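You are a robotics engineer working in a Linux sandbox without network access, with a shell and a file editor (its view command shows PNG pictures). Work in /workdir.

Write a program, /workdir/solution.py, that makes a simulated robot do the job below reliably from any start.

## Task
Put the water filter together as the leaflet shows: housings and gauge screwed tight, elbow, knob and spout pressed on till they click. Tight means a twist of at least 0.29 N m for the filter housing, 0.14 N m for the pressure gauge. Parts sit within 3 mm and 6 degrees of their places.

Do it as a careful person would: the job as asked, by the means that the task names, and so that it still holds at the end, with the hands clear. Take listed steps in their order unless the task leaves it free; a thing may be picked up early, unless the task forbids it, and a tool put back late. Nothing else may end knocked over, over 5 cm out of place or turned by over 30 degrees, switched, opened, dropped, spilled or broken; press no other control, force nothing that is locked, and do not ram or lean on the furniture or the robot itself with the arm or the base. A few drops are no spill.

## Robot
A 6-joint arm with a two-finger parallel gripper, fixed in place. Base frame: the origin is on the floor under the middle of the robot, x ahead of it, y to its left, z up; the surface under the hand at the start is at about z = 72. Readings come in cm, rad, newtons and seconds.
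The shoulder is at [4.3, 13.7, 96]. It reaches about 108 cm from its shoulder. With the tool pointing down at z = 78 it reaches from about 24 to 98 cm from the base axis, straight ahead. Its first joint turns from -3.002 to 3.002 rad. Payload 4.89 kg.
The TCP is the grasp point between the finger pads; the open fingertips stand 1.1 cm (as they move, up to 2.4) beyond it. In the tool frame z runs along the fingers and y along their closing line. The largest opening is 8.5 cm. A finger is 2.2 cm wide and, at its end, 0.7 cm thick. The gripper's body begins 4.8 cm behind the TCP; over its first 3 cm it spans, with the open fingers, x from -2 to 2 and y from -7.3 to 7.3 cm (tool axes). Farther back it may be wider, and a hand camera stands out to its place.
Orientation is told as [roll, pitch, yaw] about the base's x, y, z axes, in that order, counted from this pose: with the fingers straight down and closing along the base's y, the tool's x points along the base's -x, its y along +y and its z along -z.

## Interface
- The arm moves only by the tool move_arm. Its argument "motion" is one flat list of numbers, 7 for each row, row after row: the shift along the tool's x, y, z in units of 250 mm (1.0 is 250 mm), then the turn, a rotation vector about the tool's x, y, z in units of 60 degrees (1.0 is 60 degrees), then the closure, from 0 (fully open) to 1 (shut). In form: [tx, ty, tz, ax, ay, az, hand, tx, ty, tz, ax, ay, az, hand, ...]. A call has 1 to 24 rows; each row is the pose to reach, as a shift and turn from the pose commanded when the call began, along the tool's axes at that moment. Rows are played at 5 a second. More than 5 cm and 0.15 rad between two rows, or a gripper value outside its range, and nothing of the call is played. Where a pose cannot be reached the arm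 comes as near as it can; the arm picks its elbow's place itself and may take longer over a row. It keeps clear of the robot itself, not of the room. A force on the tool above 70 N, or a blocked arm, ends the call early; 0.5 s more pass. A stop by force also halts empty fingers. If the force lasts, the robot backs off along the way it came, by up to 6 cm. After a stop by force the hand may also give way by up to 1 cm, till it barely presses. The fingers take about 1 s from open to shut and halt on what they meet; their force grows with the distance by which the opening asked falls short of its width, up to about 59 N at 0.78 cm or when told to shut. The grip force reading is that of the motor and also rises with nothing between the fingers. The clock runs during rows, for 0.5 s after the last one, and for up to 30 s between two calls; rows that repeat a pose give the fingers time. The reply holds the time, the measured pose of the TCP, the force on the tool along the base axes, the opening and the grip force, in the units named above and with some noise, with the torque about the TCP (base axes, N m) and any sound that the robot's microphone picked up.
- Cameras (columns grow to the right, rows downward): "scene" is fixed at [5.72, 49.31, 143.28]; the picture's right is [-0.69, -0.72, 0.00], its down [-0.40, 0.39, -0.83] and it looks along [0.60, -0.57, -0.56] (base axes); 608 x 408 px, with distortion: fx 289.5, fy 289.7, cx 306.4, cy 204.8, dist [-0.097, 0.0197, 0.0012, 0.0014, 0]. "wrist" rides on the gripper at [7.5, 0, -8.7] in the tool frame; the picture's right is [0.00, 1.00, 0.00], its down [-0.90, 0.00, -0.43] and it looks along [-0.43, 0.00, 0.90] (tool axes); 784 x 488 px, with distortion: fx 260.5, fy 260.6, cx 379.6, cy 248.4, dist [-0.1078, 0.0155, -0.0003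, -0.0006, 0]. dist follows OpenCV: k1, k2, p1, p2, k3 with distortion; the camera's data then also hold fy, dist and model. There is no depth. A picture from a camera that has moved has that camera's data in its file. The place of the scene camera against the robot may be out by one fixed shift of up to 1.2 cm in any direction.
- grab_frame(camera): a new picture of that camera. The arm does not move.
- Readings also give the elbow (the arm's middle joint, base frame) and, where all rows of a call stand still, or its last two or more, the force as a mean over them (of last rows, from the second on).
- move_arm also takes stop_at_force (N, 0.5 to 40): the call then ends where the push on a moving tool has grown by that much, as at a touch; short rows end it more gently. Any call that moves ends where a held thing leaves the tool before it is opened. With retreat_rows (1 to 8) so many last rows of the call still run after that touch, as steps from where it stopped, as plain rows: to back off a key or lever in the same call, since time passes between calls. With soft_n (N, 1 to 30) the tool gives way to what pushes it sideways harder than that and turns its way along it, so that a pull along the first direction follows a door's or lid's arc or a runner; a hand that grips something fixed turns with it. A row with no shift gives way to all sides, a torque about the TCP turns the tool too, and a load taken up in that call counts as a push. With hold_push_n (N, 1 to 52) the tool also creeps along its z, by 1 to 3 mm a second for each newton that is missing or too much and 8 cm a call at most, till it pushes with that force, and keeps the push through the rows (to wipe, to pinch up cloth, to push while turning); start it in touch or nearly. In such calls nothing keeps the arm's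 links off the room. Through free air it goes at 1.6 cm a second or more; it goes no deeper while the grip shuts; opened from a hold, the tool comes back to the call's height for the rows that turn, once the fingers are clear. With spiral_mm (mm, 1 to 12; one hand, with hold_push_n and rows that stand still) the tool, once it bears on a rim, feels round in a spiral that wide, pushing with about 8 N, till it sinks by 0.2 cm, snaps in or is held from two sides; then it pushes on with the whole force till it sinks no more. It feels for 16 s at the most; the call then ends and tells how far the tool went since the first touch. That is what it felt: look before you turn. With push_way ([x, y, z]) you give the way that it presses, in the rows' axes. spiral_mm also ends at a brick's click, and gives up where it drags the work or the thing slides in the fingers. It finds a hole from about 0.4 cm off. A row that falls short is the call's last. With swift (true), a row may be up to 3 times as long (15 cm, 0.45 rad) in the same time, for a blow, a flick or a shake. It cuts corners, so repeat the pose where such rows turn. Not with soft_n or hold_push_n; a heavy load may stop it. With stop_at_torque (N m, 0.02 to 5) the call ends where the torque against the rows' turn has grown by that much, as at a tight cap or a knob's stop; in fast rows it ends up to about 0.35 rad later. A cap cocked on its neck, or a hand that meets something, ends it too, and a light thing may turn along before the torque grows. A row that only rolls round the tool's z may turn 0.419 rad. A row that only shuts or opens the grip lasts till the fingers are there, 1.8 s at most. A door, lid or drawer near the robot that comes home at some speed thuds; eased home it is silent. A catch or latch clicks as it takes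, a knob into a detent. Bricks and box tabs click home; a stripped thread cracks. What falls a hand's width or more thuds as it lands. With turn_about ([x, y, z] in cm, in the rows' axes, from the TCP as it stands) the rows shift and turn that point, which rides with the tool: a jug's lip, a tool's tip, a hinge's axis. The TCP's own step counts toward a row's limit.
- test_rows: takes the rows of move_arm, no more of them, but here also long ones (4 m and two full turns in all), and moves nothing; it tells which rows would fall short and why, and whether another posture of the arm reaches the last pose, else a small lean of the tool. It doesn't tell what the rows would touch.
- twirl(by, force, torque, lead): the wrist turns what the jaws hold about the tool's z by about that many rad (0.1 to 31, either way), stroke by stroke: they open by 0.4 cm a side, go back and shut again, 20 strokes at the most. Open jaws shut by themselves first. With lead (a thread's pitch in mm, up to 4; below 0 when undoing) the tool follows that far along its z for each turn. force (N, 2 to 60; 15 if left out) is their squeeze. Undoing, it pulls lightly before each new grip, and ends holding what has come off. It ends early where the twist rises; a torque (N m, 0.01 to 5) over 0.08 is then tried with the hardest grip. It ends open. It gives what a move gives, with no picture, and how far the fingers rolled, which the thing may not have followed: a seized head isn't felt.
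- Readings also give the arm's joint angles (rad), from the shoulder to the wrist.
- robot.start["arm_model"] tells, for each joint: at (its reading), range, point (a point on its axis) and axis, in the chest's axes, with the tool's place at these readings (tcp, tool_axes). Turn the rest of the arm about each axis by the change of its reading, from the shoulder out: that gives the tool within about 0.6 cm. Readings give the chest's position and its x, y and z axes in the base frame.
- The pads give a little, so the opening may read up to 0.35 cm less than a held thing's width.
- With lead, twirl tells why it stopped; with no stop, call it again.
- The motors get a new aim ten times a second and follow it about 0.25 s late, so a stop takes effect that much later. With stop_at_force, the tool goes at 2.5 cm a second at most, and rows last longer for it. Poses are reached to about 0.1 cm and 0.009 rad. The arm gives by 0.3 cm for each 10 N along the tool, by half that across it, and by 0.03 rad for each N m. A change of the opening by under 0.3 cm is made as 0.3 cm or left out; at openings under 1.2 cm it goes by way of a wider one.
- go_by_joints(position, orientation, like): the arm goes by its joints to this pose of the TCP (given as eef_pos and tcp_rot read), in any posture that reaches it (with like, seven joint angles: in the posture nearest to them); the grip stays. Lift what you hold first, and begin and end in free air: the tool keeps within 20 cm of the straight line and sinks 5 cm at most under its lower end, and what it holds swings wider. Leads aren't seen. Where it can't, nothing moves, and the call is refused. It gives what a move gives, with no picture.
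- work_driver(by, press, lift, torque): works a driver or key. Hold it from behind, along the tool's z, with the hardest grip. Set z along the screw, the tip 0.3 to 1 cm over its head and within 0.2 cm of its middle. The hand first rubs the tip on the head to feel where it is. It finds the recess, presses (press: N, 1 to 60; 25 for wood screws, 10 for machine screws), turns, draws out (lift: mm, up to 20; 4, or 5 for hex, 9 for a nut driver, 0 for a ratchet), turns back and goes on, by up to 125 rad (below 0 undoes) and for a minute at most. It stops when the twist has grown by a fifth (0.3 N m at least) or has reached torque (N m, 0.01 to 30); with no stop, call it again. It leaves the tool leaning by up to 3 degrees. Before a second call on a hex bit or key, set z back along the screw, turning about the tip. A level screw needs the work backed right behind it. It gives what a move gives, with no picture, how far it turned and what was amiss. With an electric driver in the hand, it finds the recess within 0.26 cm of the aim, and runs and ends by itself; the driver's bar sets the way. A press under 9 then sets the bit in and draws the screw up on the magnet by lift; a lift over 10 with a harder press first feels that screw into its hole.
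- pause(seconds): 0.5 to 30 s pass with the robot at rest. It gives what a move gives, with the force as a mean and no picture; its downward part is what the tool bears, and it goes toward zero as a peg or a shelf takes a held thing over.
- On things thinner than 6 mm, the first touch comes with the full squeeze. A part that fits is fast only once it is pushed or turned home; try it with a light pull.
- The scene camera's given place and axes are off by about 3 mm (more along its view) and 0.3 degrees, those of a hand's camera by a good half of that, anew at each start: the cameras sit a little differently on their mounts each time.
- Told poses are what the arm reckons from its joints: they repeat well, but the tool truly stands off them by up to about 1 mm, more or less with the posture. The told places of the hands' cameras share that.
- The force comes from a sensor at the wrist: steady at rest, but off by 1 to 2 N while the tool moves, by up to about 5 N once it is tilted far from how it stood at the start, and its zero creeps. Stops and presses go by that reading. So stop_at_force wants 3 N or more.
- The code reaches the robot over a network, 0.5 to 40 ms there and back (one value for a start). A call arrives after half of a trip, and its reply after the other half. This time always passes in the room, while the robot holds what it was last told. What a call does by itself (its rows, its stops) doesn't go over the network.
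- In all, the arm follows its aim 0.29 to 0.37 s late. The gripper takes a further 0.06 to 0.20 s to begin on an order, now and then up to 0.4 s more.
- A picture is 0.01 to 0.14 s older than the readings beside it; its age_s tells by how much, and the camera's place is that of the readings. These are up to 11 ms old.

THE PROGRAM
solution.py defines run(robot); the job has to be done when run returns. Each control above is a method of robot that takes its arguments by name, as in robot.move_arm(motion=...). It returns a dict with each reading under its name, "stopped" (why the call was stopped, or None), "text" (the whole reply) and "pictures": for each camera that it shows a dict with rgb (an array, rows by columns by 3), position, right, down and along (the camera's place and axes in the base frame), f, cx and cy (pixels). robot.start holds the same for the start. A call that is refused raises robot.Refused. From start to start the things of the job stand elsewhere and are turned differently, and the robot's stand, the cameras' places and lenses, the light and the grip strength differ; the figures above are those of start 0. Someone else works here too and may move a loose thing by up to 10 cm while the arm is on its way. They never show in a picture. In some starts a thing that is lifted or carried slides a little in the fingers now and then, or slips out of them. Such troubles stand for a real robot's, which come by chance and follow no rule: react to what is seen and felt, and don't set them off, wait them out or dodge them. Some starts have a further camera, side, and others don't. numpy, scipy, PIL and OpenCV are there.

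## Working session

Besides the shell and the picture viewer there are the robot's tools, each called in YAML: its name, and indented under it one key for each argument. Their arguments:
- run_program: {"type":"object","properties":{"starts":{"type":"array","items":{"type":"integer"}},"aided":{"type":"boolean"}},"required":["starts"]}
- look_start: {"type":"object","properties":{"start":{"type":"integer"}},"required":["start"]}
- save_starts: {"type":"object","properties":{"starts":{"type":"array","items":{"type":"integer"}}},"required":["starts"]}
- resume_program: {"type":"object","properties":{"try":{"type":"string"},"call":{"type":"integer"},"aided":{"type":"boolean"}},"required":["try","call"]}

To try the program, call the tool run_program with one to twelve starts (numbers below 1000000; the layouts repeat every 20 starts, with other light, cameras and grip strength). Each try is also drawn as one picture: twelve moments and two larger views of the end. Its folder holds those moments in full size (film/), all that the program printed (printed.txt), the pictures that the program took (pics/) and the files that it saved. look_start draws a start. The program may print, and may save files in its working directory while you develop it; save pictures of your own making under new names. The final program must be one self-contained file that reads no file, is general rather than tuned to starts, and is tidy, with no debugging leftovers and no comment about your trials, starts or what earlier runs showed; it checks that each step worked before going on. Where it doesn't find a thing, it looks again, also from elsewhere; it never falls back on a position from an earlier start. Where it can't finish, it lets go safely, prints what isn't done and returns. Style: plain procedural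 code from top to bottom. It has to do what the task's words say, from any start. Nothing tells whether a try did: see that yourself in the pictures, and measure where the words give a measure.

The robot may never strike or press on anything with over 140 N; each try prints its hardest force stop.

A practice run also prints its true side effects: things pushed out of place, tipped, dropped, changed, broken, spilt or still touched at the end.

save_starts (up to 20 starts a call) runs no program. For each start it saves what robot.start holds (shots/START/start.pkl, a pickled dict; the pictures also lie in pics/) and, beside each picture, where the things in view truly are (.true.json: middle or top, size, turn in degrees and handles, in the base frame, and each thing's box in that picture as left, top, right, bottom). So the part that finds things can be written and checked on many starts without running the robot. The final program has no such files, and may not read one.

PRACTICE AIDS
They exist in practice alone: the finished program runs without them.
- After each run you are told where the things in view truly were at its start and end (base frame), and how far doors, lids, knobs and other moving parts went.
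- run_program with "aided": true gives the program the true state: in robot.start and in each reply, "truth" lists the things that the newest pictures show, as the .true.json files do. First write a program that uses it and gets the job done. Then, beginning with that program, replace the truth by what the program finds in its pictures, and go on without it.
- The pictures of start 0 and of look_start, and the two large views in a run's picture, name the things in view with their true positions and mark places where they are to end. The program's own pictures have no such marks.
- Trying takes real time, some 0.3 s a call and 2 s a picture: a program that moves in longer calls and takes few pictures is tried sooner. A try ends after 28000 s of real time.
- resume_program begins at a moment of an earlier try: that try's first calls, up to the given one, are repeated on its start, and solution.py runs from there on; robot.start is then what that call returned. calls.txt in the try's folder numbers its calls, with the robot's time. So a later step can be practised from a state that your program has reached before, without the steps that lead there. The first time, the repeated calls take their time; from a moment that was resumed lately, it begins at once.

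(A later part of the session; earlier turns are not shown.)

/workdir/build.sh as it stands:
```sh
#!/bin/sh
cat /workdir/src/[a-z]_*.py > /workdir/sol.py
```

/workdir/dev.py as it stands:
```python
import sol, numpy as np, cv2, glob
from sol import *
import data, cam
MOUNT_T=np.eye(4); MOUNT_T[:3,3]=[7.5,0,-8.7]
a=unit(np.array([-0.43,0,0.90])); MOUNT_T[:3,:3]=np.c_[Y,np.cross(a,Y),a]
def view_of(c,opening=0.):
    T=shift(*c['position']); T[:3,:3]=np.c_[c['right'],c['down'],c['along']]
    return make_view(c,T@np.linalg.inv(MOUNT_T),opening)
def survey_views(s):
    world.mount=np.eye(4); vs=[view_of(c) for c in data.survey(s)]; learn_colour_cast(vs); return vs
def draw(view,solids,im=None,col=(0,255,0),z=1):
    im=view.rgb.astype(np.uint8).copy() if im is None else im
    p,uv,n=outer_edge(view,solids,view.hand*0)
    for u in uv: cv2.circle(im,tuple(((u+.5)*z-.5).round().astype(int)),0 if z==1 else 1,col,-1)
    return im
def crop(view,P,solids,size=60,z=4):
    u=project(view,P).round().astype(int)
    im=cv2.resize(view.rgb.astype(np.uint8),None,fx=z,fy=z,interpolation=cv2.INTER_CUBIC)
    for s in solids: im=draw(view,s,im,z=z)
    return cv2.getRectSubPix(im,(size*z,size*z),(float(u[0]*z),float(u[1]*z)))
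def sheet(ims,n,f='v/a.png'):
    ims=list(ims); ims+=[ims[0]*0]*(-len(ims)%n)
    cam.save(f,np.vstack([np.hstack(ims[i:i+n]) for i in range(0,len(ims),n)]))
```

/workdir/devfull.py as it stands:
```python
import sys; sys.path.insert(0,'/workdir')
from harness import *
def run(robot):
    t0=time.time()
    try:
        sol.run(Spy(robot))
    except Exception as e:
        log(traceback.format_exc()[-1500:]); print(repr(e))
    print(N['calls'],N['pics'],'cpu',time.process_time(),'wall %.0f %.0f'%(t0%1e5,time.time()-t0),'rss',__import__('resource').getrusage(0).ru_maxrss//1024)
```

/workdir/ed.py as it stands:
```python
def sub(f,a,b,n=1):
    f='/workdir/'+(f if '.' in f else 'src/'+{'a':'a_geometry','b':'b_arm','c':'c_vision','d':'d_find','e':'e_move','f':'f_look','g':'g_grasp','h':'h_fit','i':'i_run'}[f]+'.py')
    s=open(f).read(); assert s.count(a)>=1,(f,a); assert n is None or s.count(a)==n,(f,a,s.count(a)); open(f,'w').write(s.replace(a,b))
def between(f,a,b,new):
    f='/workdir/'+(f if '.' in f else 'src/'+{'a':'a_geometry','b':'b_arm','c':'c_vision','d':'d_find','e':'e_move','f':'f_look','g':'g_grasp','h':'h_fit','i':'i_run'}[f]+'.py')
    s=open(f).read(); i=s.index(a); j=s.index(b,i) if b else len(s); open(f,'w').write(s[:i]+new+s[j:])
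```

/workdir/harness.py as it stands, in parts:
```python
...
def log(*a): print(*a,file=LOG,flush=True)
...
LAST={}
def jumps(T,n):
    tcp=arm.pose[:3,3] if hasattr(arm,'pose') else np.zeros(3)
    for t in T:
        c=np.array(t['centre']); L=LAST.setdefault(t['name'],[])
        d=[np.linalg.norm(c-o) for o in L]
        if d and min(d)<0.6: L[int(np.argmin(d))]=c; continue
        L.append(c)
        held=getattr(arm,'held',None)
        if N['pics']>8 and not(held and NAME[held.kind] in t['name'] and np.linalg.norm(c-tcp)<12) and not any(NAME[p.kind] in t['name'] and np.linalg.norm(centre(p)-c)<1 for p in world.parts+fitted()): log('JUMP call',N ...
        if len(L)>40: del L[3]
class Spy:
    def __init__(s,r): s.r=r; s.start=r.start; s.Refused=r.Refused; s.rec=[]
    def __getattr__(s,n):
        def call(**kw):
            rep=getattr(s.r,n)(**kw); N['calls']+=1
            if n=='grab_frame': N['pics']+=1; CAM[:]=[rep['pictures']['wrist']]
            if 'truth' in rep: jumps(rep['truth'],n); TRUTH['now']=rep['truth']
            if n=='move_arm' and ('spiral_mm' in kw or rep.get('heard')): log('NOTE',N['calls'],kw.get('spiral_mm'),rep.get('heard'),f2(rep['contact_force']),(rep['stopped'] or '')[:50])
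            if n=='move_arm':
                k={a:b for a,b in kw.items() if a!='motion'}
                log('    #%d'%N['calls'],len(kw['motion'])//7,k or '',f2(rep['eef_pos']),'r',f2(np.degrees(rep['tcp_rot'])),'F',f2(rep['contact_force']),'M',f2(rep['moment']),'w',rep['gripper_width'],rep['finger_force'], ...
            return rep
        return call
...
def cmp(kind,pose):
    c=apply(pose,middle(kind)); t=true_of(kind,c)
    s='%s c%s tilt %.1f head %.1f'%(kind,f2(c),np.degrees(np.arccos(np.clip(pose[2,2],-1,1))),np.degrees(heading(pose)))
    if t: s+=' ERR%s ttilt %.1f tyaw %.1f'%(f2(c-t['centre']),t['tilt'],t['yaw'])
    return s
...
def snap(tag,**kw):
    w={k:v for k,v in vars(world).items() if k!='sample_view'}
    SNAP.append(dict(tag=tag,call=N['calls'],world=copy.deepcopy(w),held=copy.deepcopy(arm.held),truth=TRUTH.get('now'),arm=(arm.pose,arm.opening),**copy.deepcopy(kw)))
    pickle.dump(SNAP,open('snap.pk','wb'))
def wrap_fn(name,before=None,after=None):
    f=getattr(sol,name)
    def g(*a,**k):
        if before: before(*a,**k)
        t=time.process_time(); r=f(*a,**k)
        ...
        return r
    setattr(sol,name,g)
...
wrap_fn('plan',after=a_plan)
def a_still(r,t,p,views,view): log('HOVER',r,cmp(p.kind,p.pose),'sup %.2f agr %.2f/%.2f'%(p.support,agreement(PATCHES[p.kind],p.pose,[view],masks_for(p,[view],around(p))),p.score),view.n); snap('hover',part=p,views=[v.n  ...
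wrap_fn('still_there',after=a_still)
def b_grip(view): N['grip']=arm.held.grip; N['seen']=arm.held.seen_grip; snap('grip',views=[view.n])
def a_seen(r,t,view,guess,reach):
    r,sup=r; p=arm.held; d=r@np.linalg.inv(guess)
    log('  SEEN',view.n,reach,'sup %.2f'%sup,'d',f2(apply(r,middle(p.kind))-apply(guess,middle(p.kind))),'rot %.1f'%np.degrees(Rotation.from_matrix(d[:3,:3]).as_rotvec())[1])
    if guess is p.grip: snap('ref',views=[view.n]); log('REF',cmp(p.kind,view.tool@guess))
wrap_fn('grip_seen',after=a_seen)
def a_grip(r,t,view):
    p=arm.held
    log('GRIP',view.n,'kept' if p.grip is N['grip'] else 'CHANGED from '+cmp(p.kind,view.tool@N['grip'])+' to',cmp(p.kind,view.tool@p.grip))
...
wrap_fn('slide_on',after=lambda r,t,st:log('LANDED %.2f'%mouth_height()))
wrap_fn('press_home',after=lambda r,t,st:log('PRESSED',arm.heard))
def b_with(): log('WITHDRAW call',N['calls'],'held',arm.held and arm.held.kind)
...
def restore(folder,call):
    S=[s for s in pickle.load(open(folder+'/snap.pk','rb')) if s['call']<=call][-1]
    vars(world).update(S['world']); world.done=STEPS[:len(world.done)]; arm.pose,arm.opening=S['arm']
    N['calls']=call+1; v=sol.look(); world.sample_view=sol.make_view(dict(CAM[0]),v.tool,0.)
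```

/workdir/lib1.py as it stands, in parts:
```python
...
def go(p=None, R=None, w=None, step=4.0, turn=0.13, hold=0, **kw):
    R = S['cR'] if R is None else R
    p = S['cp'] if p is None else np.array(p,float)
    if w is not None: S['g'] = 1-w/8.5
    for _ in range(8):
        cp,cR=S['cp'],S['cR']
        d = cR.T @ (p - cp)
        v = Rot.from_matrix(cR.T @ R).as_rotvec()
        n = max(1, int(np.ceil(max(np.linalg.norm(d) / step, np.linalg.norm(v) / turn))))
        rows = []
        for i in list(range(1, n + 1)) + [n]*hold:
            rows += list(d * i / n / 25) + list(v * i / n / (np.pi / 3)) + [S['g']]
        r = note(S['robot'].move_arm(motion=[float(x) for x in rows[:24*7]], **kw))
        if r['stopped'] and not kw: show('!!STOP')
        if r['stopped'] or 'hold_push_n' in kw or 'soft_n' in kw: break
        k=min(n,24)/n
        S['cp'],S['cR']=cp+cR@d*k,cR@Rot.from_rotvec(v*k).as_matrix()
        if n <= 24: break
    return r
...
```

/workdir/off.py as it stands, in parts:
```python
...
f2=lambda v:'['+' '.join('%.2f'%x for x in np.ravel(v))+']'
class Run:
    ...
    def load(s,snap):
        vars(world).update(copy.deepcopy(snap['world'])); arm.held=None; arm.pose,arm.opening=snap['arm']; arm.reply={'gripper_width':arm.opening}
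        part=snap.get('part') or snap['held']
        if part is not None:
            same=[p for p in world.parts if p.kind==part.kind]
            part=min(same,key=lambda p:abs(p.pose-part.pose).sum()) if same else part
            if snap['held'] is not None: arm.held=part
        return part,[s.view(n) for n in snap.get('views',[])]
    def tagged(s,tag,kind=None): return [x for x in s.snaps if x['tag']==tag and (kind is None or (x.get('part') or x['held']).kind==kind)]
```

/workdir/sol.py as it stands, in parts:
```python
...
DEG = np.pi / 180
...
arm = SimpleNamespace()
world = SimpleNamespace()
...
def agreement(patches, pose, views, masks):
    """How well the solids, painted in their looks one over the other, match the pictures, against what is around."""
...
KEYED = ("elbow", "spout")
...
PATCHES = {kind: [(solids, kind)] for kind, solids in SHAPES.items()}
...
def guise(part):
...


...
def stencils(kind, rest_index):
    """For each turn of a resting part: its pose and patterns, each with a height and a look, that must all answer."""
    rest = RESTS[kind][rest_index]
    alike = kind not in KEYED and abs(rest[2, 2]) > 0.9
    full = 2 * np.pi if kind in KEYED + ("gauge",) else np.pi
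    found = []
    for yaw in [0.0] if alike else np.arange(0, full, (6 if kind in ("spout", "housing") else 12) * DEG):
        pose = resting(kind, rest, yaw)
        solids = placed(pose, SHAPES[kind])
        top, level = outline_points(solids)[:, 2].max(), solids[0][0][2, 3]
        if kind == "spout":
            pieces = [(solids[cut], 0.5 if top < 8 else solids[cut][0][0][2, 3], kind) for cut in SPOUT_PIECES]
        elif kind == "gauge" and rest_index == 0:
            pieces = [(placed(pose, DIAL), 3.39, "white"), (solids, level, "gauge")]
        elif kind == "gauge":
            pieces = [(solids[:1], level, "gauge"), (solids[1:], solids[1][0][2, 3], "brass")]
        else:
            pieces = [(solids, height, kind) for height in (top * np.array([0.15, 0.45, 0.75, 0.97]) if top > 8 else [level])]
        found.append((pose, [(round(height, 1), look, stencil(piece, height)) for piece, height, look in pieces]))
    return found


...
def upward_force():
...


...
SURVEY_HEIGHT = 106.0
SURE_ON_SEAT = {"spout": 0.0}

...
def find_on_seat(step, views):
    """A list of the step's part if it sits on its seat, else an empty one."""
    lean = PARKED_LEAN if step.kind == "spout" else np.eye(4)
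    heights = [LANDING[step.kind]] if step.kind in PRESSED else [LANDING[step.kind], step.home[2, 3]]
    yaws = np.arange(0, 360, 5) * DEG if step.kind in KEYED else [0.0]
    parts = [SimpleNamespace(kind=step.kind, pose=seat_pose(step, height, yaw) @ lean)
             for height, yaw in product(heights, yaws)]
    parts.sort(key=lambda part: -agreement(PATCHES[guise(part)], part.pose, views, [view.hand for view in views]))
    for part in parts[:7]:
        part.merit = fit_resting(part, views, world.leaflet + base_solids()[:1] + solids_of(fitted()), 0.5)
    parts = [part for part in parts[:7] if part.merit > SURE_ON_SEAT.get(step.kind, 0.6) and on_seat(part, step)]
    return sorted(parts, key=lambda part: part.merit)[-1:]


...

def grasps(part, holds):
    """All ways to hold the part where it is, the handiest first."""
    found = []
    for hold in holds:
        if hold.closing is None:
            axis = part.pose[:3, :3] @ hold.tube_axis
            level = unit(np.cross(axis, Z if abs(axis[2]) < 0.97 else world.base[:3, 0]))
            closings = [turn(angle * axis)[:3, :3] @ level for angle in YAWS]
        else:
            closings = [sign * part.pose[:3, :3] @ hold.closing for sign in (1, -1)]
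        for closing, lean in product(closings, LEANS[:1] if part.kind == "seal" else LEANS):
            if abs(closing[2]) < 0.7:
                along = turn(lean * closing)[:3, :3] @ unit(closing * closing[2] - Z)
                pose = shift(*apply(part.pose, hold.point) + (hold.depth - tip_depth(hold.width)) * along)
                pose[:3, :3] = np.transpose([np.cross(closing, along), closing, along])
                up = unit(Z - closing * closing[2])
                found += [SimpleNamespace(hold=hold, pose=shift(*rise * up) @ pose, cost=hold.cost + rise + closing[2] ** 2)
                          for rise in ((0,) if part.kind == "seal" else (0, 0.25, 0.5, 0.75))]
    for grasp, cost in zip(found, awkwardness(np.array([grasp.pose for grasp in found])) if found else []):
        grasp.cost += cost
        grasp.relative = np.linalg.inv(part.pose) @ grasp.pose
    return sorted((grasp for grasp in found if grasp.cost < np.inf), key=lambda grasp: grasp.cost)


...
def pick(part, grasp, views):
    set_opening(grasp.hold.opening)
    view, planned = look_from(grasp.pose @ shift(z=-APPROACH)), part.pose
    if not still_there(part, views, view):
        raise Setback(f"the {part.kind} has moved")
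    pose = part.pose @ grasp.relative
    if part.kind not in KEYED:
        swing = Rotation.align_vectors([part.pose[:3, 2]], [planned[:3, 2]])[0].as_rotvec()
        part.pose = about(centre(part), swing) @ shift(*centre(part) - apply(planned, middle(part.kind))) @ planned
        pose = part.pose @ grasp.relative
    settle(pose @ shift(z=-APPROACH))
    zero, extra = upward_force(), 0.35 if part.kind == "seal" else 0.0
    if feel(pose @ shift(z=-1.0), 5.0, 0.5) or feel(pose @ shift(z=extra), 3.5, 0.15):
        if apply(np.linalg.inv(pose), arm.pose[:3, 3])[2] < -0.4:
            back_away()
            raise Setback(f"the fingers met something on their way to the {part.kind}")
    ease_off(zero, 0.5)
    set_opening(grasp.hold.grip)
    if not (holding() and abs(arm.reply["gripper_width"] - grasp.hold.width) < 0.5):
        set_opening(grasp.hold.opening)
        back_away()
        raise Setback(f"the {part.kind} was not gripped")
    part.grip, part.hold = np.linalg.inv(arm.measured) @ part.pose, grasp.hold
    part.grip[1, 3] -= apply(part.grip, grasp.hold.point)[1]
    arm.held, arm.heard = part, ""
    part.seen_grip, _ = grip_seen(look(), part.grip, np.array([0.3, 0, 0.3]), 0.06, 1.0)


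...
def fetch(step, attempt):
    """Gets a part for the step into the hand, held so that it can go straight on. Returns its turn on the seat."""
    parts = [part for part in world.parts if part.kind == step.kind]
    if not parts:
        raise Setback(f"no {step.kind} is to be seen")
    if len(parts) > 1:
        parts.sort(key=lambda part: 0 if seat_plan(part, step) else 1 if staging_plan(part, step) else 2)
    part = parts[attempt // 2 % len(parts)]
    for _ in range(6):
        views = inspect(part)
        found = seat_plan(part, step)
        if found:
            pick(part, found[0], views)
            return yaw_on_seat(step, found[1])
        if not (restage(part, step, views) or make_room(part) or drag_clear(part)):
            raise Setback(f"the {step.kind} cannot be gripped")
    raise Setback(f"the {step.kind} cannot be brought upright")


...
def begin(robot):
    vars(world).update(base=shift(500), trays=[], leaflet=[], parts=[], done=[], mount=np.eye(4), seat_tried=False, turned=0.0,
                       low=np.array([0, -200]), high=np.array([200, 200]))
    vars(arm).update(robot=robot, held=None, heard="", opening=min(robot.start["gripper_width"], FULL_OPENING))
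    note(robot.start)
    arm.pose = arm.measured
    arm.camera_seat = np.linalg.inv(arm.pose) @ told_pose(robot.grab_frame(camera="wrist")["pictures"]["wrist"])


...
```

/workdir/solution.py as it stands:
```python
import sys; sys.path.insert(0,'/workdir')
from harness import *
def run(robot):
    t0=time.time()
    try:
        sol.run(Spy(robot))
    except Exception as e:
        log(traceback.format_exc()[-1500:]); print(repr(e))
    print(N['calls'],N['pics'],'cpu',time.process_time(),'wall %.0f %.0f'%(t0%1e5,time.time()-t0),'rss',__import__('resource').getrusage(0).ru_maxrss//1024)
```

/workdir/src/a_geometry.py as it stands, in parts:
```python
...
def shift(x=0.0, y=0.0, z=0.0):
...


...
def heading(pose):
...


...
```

```bash
cd /workdir && cat > e1.py <<'EOF'
from ed import *
sub('f','SURE_ON_SEAT = {"spout": 0.0}','SURE_ON_SEAT = {"spout": 0.72}')
sub('f','np.arange(0, 360, 5) * DEG if','np.arange(0, 360, 4) * DEG if')
sub('f','parts[:7]','parts[:10]',2)
between('harness.py','def a_seen','def a_grip','''def a_pick(r,t,p,*a): snap('ref',views=[N['pics']]); log('REF',cmp(p.kind,arm.measured@p.grip),'w',arm.reply['gripper_width'])
wrap_fn('pick',after=a_pick)
''')
between('harness.py','def jumps','class Spy','''def jumps(T,n): pass
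''')
sub('harness.py','agreement(PATCHES[p.kind]','agreement(PATCHES[guise(p)]')
sub('harness.py',"wrap_fn('press_home'","wrap_fn('drag_clear',after=lambda r,t,p:log('DRAG',r))\nwrap_fn('press_home'")
EOF
python e1.py && ./build.sh; ./L 030_start3 | grep -v -E 'JUMP|SEEN' | grep -B6 -A8 'has moved' | cut -c1-190;  ./L 030_start7 | grep -v -E 'JUMP|SEEN' | grep -B6 -A25 'met something' | cut -c1-190; cat rd.sh
```

```text
GRIP 118 kept elbow c[54.04 -4.41 75.96] tilt 90.0 head 0.1 ERR[-0.06 -0.01 -0.14] ttilt 89.0 tyaw -180.0
INSPECT 1s elbow c[54.05 -4.40 72.87] tilt 90.4 head -1.2 ERR[-0.05 0.00 -0.03] ttilt 90.0 tyaw 180.0 merit 2.37 sup 0.71 agr 0.83 [119, 120, 121]
PLAN none 0.7s
PLAN none 0.8s
PLAN 0.0s hold [0.65 0.00 2.40] cost 0.58 tilt 1 spin -91 -> [53.50 -6.05 73.00] tilt 0 spin -90
HOVER False elbow c[54.05 -4.40 72.87] tilt 90.5 head -1.1 ERR[-3.75 -4.00 -0.03] ttilt 90.0 tyaw 173.0 sup 0.55 agr -0.07/0.41 122
PRINT Step 12: the elbow has moved
WITHDRAW call 784 held None
BASE sup 0.76 seen [72.35 -1.56] -0.09 known [72.34 -1.56] -0.11 ([72.2, -1.6], -90.0)
SURVEY 18s base [72.34 -1.56] -0.11 ([72.2, -1.6, 75.4], -90.0) mount [0.03 0.15 -0.30] [0.08 0.16 -0.16]
   elbo2.30 spou0.99
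STEP 11 elbow call 826 cpu 111
INSPECT 2s elbow c[59.62 1.72 72.89] tilt 91.8 head -12.8 ERR[-0.08 0.02 -0.01] ttilt 90.0 tyaw 168.0 merit 2.37 sup 0.71 agr 0.83 [139, 140, 141]
PLAN none 0.6s
PLAN none 0.7s
STEP 12 spout call 825 cpu 87
INSPECT 2s spout c[85.84 -47.08 72.60] tilt 92.0 head 42.1 ERR[0.04 -0.18 -0.20] ttilt 93.0 tyaw -37.0 merit 1.46 sup 0.38 agr 0.61 [126, 127, 128]
PLAN none 0.0s
PLAN none 0.4s
PLAN 0.7s hold [0.00 0.00 1.60] cost 0.79 tilt 12 spin -48 -> [51.55 6.52 73.10] tilt 14 spin -90
HOVER True spout c[85.87 -47.12 72.49] tilt 92.2 head 42.5 ERR[0.07 -0.22 -0.31] ttilt 93.0 tyaw -37.0 sup 0.41 agr 0.57/0.60 129
PRINT Step 13: the fingers met something on their way to the spout
WITHDRAW call 842 held None
BASE sup 0.74 seen [87.15 -1.62] -0.25 known [87.16 -1.61] -0.33 ([87.1, -1.6], -90.0)
SURVEY 13s base [87.16 -1.61] -0.33 ([87.1, -1.6, 75.4], -90.0) mount [0.08 0.37 0.19] [-0.19 -0.16 0.04]
   spou1.01
STEP 12 spout call 882 cpu 103
INSPECT 2s spout c[85.86 -47.06 72.75] tilt 89.7 head 42.8 ERR[0.06 -0.16 -0.05] ttilt 93.0 tyaw -37.0 merit 1.47 sup 0.41 agr 0.59 [146, 147, 148]
PLAN none 0.0s
PLAN none 0.4s
PLAN none 1.1s
PLAN none 1.2s
INSPECT 2s spout c[85.87 -46.88 72.95] tilt 90.4 head 42.6 ERR[0.07 0.02 0.15] ttilt 93.0 tyaw -37.0 merit 1.37 sup 0.37 agr 0.57 [149, 150, 151]
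PLAN none 0.0s
PLAN none 0.4s
PLAN 0.3s hold [0.00 0.00 4.80] cost 2.10 tilt 24 spin -47 -> [51.55 6.44 73.10] tilt 24 spin -90
HOVER True spout c[85.89 -47.00 72.83] tilt 91.9 head 41.6 ERR[0.09 -0.10 0.03] ttilt 93.0 tyaw -37.0 sup 0.36 agr 0.50/0.55 152
REF spout c[85.87 -47.01 72.85] tilt 91.9 head 41.6 ERR[0.07 -0.11 0.05] ttilt 93.0 tyaw -45.0
GRIP 154 kept spout c[54.03 -0.45 76.07] tilt 89.8 head 0.2 ERR[0.03 -0.15 0.07] ttilt 91.0 tyaw -42.0
INSPECT 2s spout c[53.98 -0.39 73.00] tilt 91.8 head -0.5 ERR[-0.12 -0.09 0.20] ttilt 93.0 tyaw -79.0 merit 0.89 sup 0.35 agr 0.25 [155, 156, 157]
PLAN none 0.0s
PLAN 0.6s hold [0.00 0.00 4.80] cost 2.05 tilt 35 spin -90 -> [82.59 -12.78 75.90] tilt 57 spin 0
HOVER True spout c[53.97 -0.41 72.99] tilt 92.2 head -0.6 ERR[-0.13 -0.11 0.19] ttilt 93.0 tyaw -79.0 sup 0.35 agr 0.33/0.28 158
REF spout c[53.96 -0.43 72.98] tilt 92.1 head -0.6 ERR[-0.04 -0.13 0.08] ttilt 94.0 tyaw -112.0
BASE sup 0.74 seen [87.14 -1.66] -0.29 known [87.16 -1.61] -0.33 ([87.1, -1.6], -90.0)
GRIP 161 kept spout c[82.55 -10.31 84.95] tilt 0.1 head 89.7 ERR[-0.15 0.09 0.15] ttilt 1.0 tyaw -179.0
LANDED 76.09
export OMP_NUM_THREADS=1; (python3 dry.py $(seq 0 9) > v/o1 2>&1 & python3 dry.py $(seq 10 19) > v/o2 2>&1; wait); cat v/o1 v/o2
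```

```bash
cd /workdir && awk '/pic 129$/{f=1} /WITHDRAW/{if(f)exit} f' runs/030_start7*/log.txt | grep -v JUMP | cut -c1-200 | head -40; cat > t20.py <<'EOF'
from off import *
R=Run('030_start7')
s=R.tagged('hover','spout')[0]; part,views=R.load(s)
ims=[v.rgb for v in views]
cv2.imwrite('v/a.png',np.vstack([np.hstack(ims[:2]),np.hstack(ims[2:])])[...,::-1])
print(world.low,world.high, [(f2(t[0][0][:3,3]),np.degrees(heading(t[0][0]))) for t in world.trays],f2(part.pose[:3,3]))
EOF
python t20.py; grep -A22 '^start 7\|^7 ' all_truth.txt | head -30 | cut -c1-150
```

```text
    pic 129
HOVER True spout c[85.87 -47.12 72.49] tilt 92.2 head 42.5 ERR[0.07 -0.22 -0.31] ttilt 93.0 tyaw -37.0 sup 0.41 agr 0.57/0.60 129
    #840 2  [79.67 -43.91 79.66] r [0.17 -11.57 -47.78] F [0.40 0.10 -0.30] M [-0.01 0.03 -0.03] w 3.48 0.0  
    #   e [0.06 0.04 -0.02] [0.16 0.22 -0.20]
    #841 8 {'stop_at_force': 5.0} [80.19 -44.45 75.92] r [0.11 -11.57 -47.78] F [0.10 -0.60 0.00] M [-0.05 0.01 -0.06] w 3.48 0.1 stopped in row 8: the force on the tool changed by as much a 
    #   e [0.01 0.09 0.15] [0.12 0.26 -0.21]
    #842 2  [79.46 -43.71 80.76] r [0.17 -11.57 -47.78] F [0.00 0.10 -0.40] M [0.01 -0.01 -0.02] w 3.48 0.0  
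    #   e [-0.05 0.00 -0.06] [0.04 -0.04 0.01]
PRINT Step 13: the fingers met something on their way to the spout
[ 34.03718705 -54.34948203] [113.03718705  41.95051797] [('[77.84 27.05 72.30]', np.float64(0.0)), ('[75.04 -30.15 72.30]', np.float64(-4.0))] [79.43 -43.71 72.76]
```

View /workdir/v/a.png

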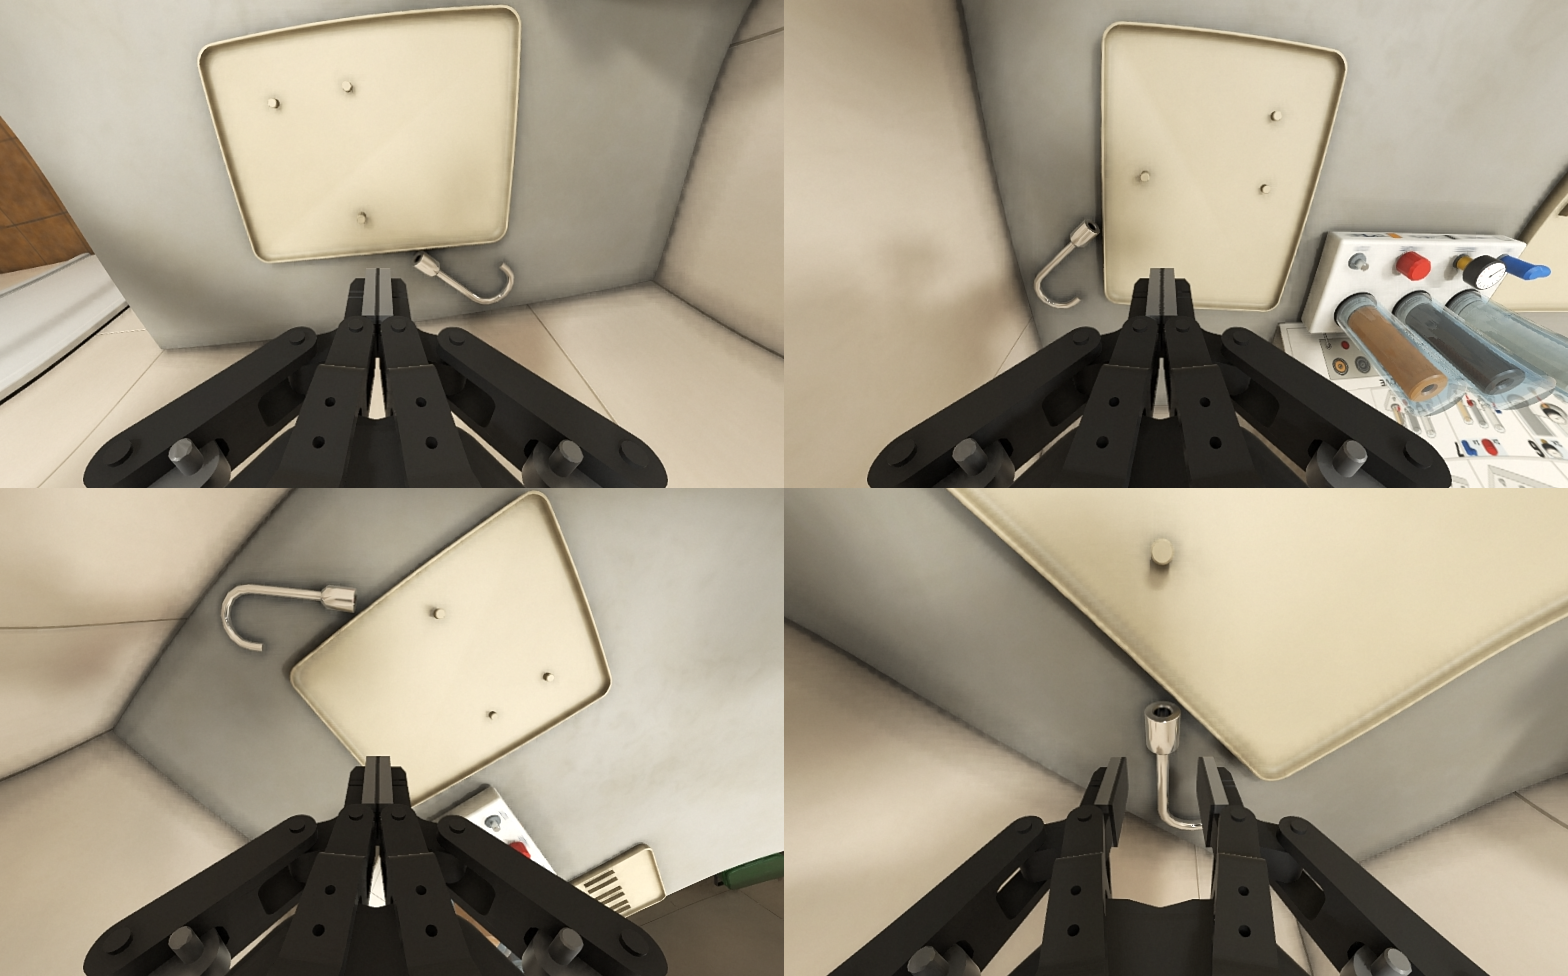

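```bash
cd /workdir && cat > e1.py <<'EOF'
from ed import *
sub('g','''        grasp.cost += cost
''','''        grasp.cost += cost + 2 * sum(np.linalg.norm(grasp.pose[:3, 3] - spot) < 1.8 for spot in world.failed_grasps)
''')
sub('g','''    zero, extra = upward_force(), 0.35 if part.kind == "seal" else 0.0
''','''    world.failed_grasps.append(pose[:3, 3])
    zero, extra = upward_force(), 0.35 if part.kind == "seal" else 0.0
''')
sub('g','''    part.grip, part.hold = np''','''    world.failed_grasps.clear()
    part.grip, part.hold = np''')
sub('i','''vars(world).update(base=shift(500), trays=[], leaflet=[], parts=[], done=[], mount=np.eye(4), seat_tried=False, turned=0.0,
                       low=np.array([0, -200]), high=np.array([200, 200]))''','''vars(world).update(base=shift(500), low=np.array([0, -200]), high=np.array([200, 200]), trays=[], leaflet=[],
                       parts=[], done=[], failed_grasps=[], mount=np.eye(4), seat_tried=False, turned=0.0)''')
sub('off.py',"vars(world).update(copy.deepcopy(snap['world']));","world.failed_grasps=[]; vars(world).update(copy.deepcopy(snap['world']));")
sub('harness.py',"    vars(world).update(S['world']);","    world.failed_grasps=[]; vars(world).update(S['world']);")
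EOF
python e1.py && ./build.sh; cat dry.py
```

```text
"""kinematic dry run of the planner on the 20 layouts"""
from dev import *
import time,sys,pickle,traceback
f2=lambda v:'['+' '.join('%.0f'%x for x in np.ravel(v))+']'
NAME={'seal':'housing seal','housing':'filter housing','gauge':'gauge','knob':'knob','elbow':'elbow','spout':'spout','sediment':'sediment','carbon':'carbon','softener':'softener'}
OUT=[]; ROWS=[0]
def play(poses,**k):
    if len(poses): arm.pose=arm.measured=poses[-1]
    ROWS[0]+=len(poses)+2.5
    arm.reply={'gripper_width':arm.held.hold.width if arm.held else arm.opening,'contact_force':[0,0,0]}; return True
def inspect(part):
    vp=viewpoints(spread_points(part),3,part)
    if len(vp)<3: OUT.append('**%d views'%len(vp))
    for p in vp: travel(p); set_opening(0)
    return []
tl=lambda P:'%.0f/%.0f'%(np.degrees(np.arccos(np.clip(-P[2,2],-1,1))),np.degrees(lean_and_spin(P)[1]))
import cam
def pick(part,grasp,views):
    set_opening(grasp.hold.opening); travel(grasp.pose@shift(z=-APPROACH)); move(grasp.pose)
    part.grip,part.hold=np.linalg.inv(grasp.pose)@part.pose,grasp.hold; arm.held=part; set_opening(grasp.hold.grip)
    if VERB or part.kind in KEYED: OUT.append('h%d %s'%([h is grasp.hold for h in HANDLES[part.kind]].index(True),tl(grasp.pose)))
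def set_down(goal):
    sol.lift(); travel(holding_at(shift(z=LIFT)@goal)); move(holding_at(goal)); OUT.append('(down %s%s)'%('U' if goal[2,2]>.9 else 'L',f2(goal[:2,3]))); let_go()
def slide_on(step):
    move(at_height(LANDING[step.kind]))
    if step.kind in KEYED: OUT.append('on '+tl(arm.pose))
def fin(step):
    if step.kind in THREADS:
        lo,hi=free_sweep(step)
        if hi-lo<70*DEG: OUT.append('**sweep %.0f'%np.degrees(hi-lo))
    if step.kind in THREADS: back_away()
for n,f in dict(play=play,inspect=inspect,pick=pick,set_down=set_down,slide_on=slide_on,push_seal_down=fin,screw_home=fin,press_home=lambda st:OUT.append('press '+tl(arm.pose)),look=lambda:None,check_grip=lambda v:None,follow_base=lambda:travel(tool_pose((min(world.base[0,3]-2,86),world.base[1,3],103)))).items(): setattr(sol,n,f)
VERB=0
_dc=sol.drag_clear
def dc(p): r=_dc(p); OUT.append('(drag %s)'%r); return r
sol.drag_clear=dc
def setup(s):
    T=data.truth(s); vars(world).update(pickle.load(open(f'v/w{s}.pk','rb'))); world.mount=np.eye(4); world.sample_view=make_view(cam.load('runs/028_start0/pics/001_wrist.png' if 0 else sorted(__import__('glob').glob('runs/028_start0/pics/*wrist.png'))[1]),pickle.load(open('runs/028_start0/views.pk','rb'))[0]['tool'],0.)
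    world.parts=pickle.load(open(f'v/p{s}.pk','rb')); world.done=[]
    for p in world.parts:
        tt=min([t for t in T if NAME[p.kind] in t['name']],key=lambda t:np.linalg.norm(t['c']-centre(p)))
        if np.linalg.norm(centre(p)-tt['c'])>1.5 or (p.kind in CARTRIDGES and p.pose[2,2]<.9):
            print('  fixed',s,p.kind,centre(p).round(),tt['c']); p.pose=shift(*tt['c'])@(LYING if tt['tilt']>45 else UPRIGHT)@shift(*-middle(p.kind))
    vars(arm).update(held=None,opening=0,pose=tool_pose((58,10,106)),camera_seat=MOUNT_T); play([arm.pose])
def scatter(s,kind,rng):
    part=[p for p in world.parts if p.kind==kind][0]
    for _ in range(500):
        xy=rng.uniform((50,world.low[1]+4),(min(world.high[0]-5,97),20))
        if np.hypot(*xy)>106: continue
        rest={'elbow':[LYING,LYING.T][rng.integers(2)],'spout':[LYING,LYING.T][rng.integers(2)],'housing':LYING}.get(kind,UPRIGHT)
        if kind in CARTRIDGES+['gauge','knob'] and rng.random()<.3: rest=LYING
        pose=shift(*xy,float(floor_under(np.r_[xy,0.])))@resting(kind,rest,rng.uniform(0,7))
        pts=outline_points(placed(pose,SHAPES[kind]))
        if distance(pts+.05*Z,obstacles(but=part)+floors()[1:]).min()>0 and distance(centre(SimpleNamespace(kind=kind,pose=pose))[None],world.leaflet+base_solids()).min()>3 and not(abs(xy[1]-world.leaflet[1][0][1,3])<21 and xy[0]>world.base[0,3]): part.pose=pose; return part
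if __name__=='__main__' and sys.argv[1]=='r':
  for s in map(int,sys.argv[3:]):
    setup(s); saved=pickle.dumps(world.parts); rng=np.random.default_rng(s)
    for kind in sys.argv[2].split(','):
        n=[st.kind for st in STEPS].index(kind); world.done=STEPS[:n]; world.parts=[p for p in pickle.loads(saved) if p.kind in [st.kind for st in STEPS[n:]]]
        if kind=='housing': world.parts=[p for p in world.parts if p.kind!='housing' or p is [q for q in world.parts if q.kind=='housing'][0]]
        part=scatter(s,kind,rng); c=centre(part); ax=part.pose[:3,2].round(1); OUT.clear(); arm.held=None; play([tool_pose((58,10,106))]); pickle.dump(vars(world),open(f'v/r_{s}_{kind}_{len(OUT)}.pk','wb')) if 0 else 0
        try: sol.do_step(STEPS[n],0); r='ok%d'%sum('down' in o for o in OUT)
        except Setback as e: r='**%s %s wall %.0f %.0f axis %s %s'%(e,f2(c),c[1]-world.low[1],world.high[0]-c[0],ax,' '.join(OUT)[:150])
        print(s,kind[:4],r,end=' | ' if '**' not in r else '\n',flush=True)
elif __name__=='__main__':
  for s in map(int,sys.argv[1:]):
    setup(s); t=time.time(); OUT.clear(); ROWS[0]=0
    for step in STEPS:
        OUT.append('|'+step.kind[:4])
        try: sol.do_step(step,0)
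        except Setback as e:
            part=arm.held or sorted([p for p in world.parts if p.kind==step.kind],key=lambda part: -round(part.pose[2, 2]))[0]
            OUT.append('**'+str(e)+f2(centre(part))+' wall %.0f %.0f'%(world.low[1],world.high[0])); arm.held=None; world.parts=[p for p in world.parts if p is not part]; world.done.append(step); play([tool_pose((58,10,106))])
    txt=' '.join(OUT)
    import re
    print(s,'%.0fs %.0fsim'%(time.time()-t,ROWS[0]/5),re.sub(r'\|\w+ (?=\|)','',txt),flush=True)
```

```bash
cd /workdir && cat > e1.py <<'EOF'
from ed import *
sub('g','''        grasp.cost += cost + 2 * sum(np.linalg.norm(grasp.pose[:3, 3] - spot) < 1.8 for spot in world.failed_grasps)
''','''        grasp.cost += cost + 2 * sum(alike(grasp.pose, failed) for failed in world.failed_grasps)
''')
sub('g','''def grasps(part, holds):''','''def alike(pose, other):
    """Whether two tool poses put the fingers in about the same places."""
    return np.linalg.norm((pose - other)[:3, 3]) < 1.8 and abs(pose[:3, 1] @ other[:3, 1]) > 0.92


def grasps(part, holds):''')
sub('g','world.failed_grasps.append(pose[:3, 3])','world.failed_grasps.append(pose)')
sub('d','''    alike = kind not in KEYED''','''    round_from_above = kind not in KEYED''')
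sub('d','[0.0] if alike else np.arange(0, full, (6 if kind in ("spout", "housing") else 12) * DEG):','[0.0] if round_from_above else np.arange(0, full, (6 if kind in ("spout", "housing") else 12) * DEG):')
sub('dry.py','world.done=[]\n','world.done=[]; world.failed_grasps=[]\n')
EOF
python e1.py && ./build.sh; time sh rd.sh | cut -c1-330
```

```text
0 36s 518sim |hous (down U[56 18]) |hous (down L[56 13]) (down U[56 18]) |gaug (down U[56 18]) |knob press 12/-1 |elbo h0 1/70 (down L[60 8]) h0 35/90 (down U[60 6]) h0 12/-31 on 12/-1 press 12/-1 |spou h2 45/-16 on 46/-74 h0 0/14 press 5/-1
1 37s 536sim |carb (down U[58 7]) |hous (down U[68 9]) |hous (down L[54 9]) (down U[68 9]) |knob press 12/-12 |elbo h0 55/-104 (down U[54 3]) h0 12/137 on 12/2 press 12/2 |spou h2 35/-13 on 55/118 h0 0/32 press 5/2
2 34s 479sim |hous (down U[58 17]) |hous (down U[58 17]) |knob press 12/-0 |elbo h6 12/-88 (down L[54 12]) h0 35/-90 (down U[48 1]) h0 12/-30 on 12/-0 press 12/-0 |spou h2 35/-47 on 55/-0 h0 0/-90 press 5/-0
3 36s 466sim |hous (down U[58 -8]) |knob press 12/-15 |elbo h0 12/-29 (down L[54 -6]) h0 35/-90 (down U[54 -5]) h0 12/-45 on 12/0 press 12/0 |spou h1 35/-25 on 56/-74 h0 0/15 press 5/0
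4 33s 499sim |sedi (down U[56 3]) |hous (down U[68 1]) |knob press 24/-24 |elbo h6 24/-11 (down L[54 3]) h0 45/90 on 45/-5 press 45/-5 |spou h1 15/-7 (down L[52 3]) h2 35/-90 on 55/-5 h0 0/-95 press 5/-5
5 38s 503sim |hous (down U[58 14]) |hous (down U[58 14]) |knob press 12/-15 |elbo h5 27/48 (down L[58 15]) h1 24/-76 (down U[58 14]) h0 12/-105 on 12/0 press 12/0 |spou h1 15/-7 (down L[54 -5]) h2 35/90 on 55/0 h0 0/-90 press 5/0
6 34s 451sim |hous (down U[78 24]) |knob press 12/-30 |elbo h0 1/-20 (down L[52 -12]) h0 45/-90 (down U[52 -13]) h0 12/120 on 12/0 press 12/0 |spou h1 45/-22 on 43/180 h0 0/90 press 5/0
7 32s 486sim |hous (down U[52 16]) |hous (down U[52 16]) |knob press 24/-15 |elbo h0 35/-32 (down U[56 -1]) h0 12/-15 on 12/0 press 12/0 |spou h2 24/-48 (down L[54 6]) h2 35/-90 on 55/0 h0 0/-90 press 5/0
8 35s 511sim |hous (down U[64 13]) |knob press 12/3 |elbo (drag True) (drag True) h5 51/21 (down L[53 6]) h1 24/-111 (down U[64 13]) h0 12/-89 on 12/1 press 12/1 |spou h2 35/-96 on 50/119 h0 0/31 press 5/1
9 37s 478sim |hous (down U[58 6]) |knob press 24/-7 |elbo h6 1/-77 (down L[52 12]) h0 35/-90 (down U[56 -1]) h0 12/-41 on 12/4 press 12/4 |spou h1 24/-19 (down L[54 6]) h2 35/-90 on 55/4 h0 0/-86 press 5/4
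10 39s 403sim |knob press 12/-16 |elbo h4 35/-26 (down U[58 -2]) h0 12/134 on 12/-1 press 12/-1 |spou h2 45/-47 on 47/118 h0 0/29 press 5/-1
11 37s 514sim |soft (down U[56 -2]) |hous (down U[60 12]) |hous (down U[58 12]) |knob press 12/-15 |elbo h6 24/-88 (down L[58 12]) h0 35/-90 (down U[52 1]) h0 12/-30 on 12/0 press 12/0 |spou h2 0/-64 (down L[54 8]) h2 35/-90 on 55/-15 h0 0/75 press 5/0
  fixed 12 carbon [ 98. -28.  74.] [ 79.9 -44.9  77.8]
12 41s 485sim |knob press 12/-25 |elbo (drag True) h0 0/-111 (down L[54 -4]) h0 45/-90 (down U[54 -5]) h0 12/130 on 12/-5 press 12/-5 |spou h6 12/-57 (down L[60 -6]) h2 35/90 on 55/-5 h0 0/-95 press 5/-5
13 31s 450sim |hous (down U[62 -1]) |hous (down U[62 -1]) |knob press 12/-15 |elbo h0 35/-47 (down U[52 0]) h0 12/-30 on 12/0 press 12/0 |spou h2 45/93 on 43/-15 h0 0/75 press 5/0
14 40s 458sim |hous (down U[66 7]) |knob press 12/-15 |elbo h2 35/-8 (down U[54 0]) h0 12/-30 on 12/-0 press 12/-0 |spou h1 0/-53 (down L[52 7]) h2 35/-90 on 55/-0 h0 0/-90 press 5/-0
  fixed 15 housing [96. 39. 75.] [95.3 36.4 74.8]
15 35s 462sim |hous (down L[54 7]) (down U[62 1]) |knob press 12/-15 |elbo h0 35/-97 (down U[54 -2]) h0 12/-30 on 12/-0 press 12/-0 |spou h2 35/-36 on 56/-90 h0 0/-0 press 5/-0
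16 37s 490sim |hous (down U[62 11]) |hous (down U[70 7]) |knob press 35/-15 |elbo h0 45/-16 (down U[54 1]) h0 12/135 on 12/0 press 12/0 |spou h6 12/-67 (down L[64 15]) h2 35/-90 on 55/0 h0 0/-90 press 5/0
17 37s 484sim |hous (down U[62 13]) |knob press 24/-15 |elbo h0 24/-59 (down L[52 3]) h0 35/90 (down U[52 1]) h0 12/-30 on 12/0 press 12/0 |spou h1 0/-93 (down L[54 8]) h2 35/-90 on 55/-15 h0 0/75 press 5/0
18 36s 495sim |hous (down U[58 5]) |knob press 35/-15 |elbo (drag True) h5 1/-100 (down L[58 3]) h0 35/-90 (down U[48 -6]) h0 12/-45 on 12/-0 press 12/-0 |spou h1 15/2 (down L[52 -3]) h2 35/-90 on 55/-0 h0 0/-90 press 5/-0
19 36s 468sim |soft (down U[62 8]) |hous (down U[48 4]) |knob press 35/-6 |elbo h0 1/-13 (down L[52 0]) h0 35/-90 (down U[52 1]) h0 12/-25 on 12/5 press 12/5 |spou h1 35/-12 on 54/5 h0 0/-85 press 5/5
real	6m11.806s
user	11m57.799s
sys	0m0.696s
```

```bash
cd /workdir && python - <<'EOF'
from ed import *
sub('i','for _ in range(6):','for _ in range(8):')
EOF
./build.sh; cp devfull.py solution.py; python -c "import harness"; df -h . | tail -1; free -m
```

```text
/dev/vda        252G  2.5G   79G   3% /
               total        used        free      shared  buff/cache   available
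Mem:            3984         364        3426          13         422        3619
Swap:              0           0           0
```

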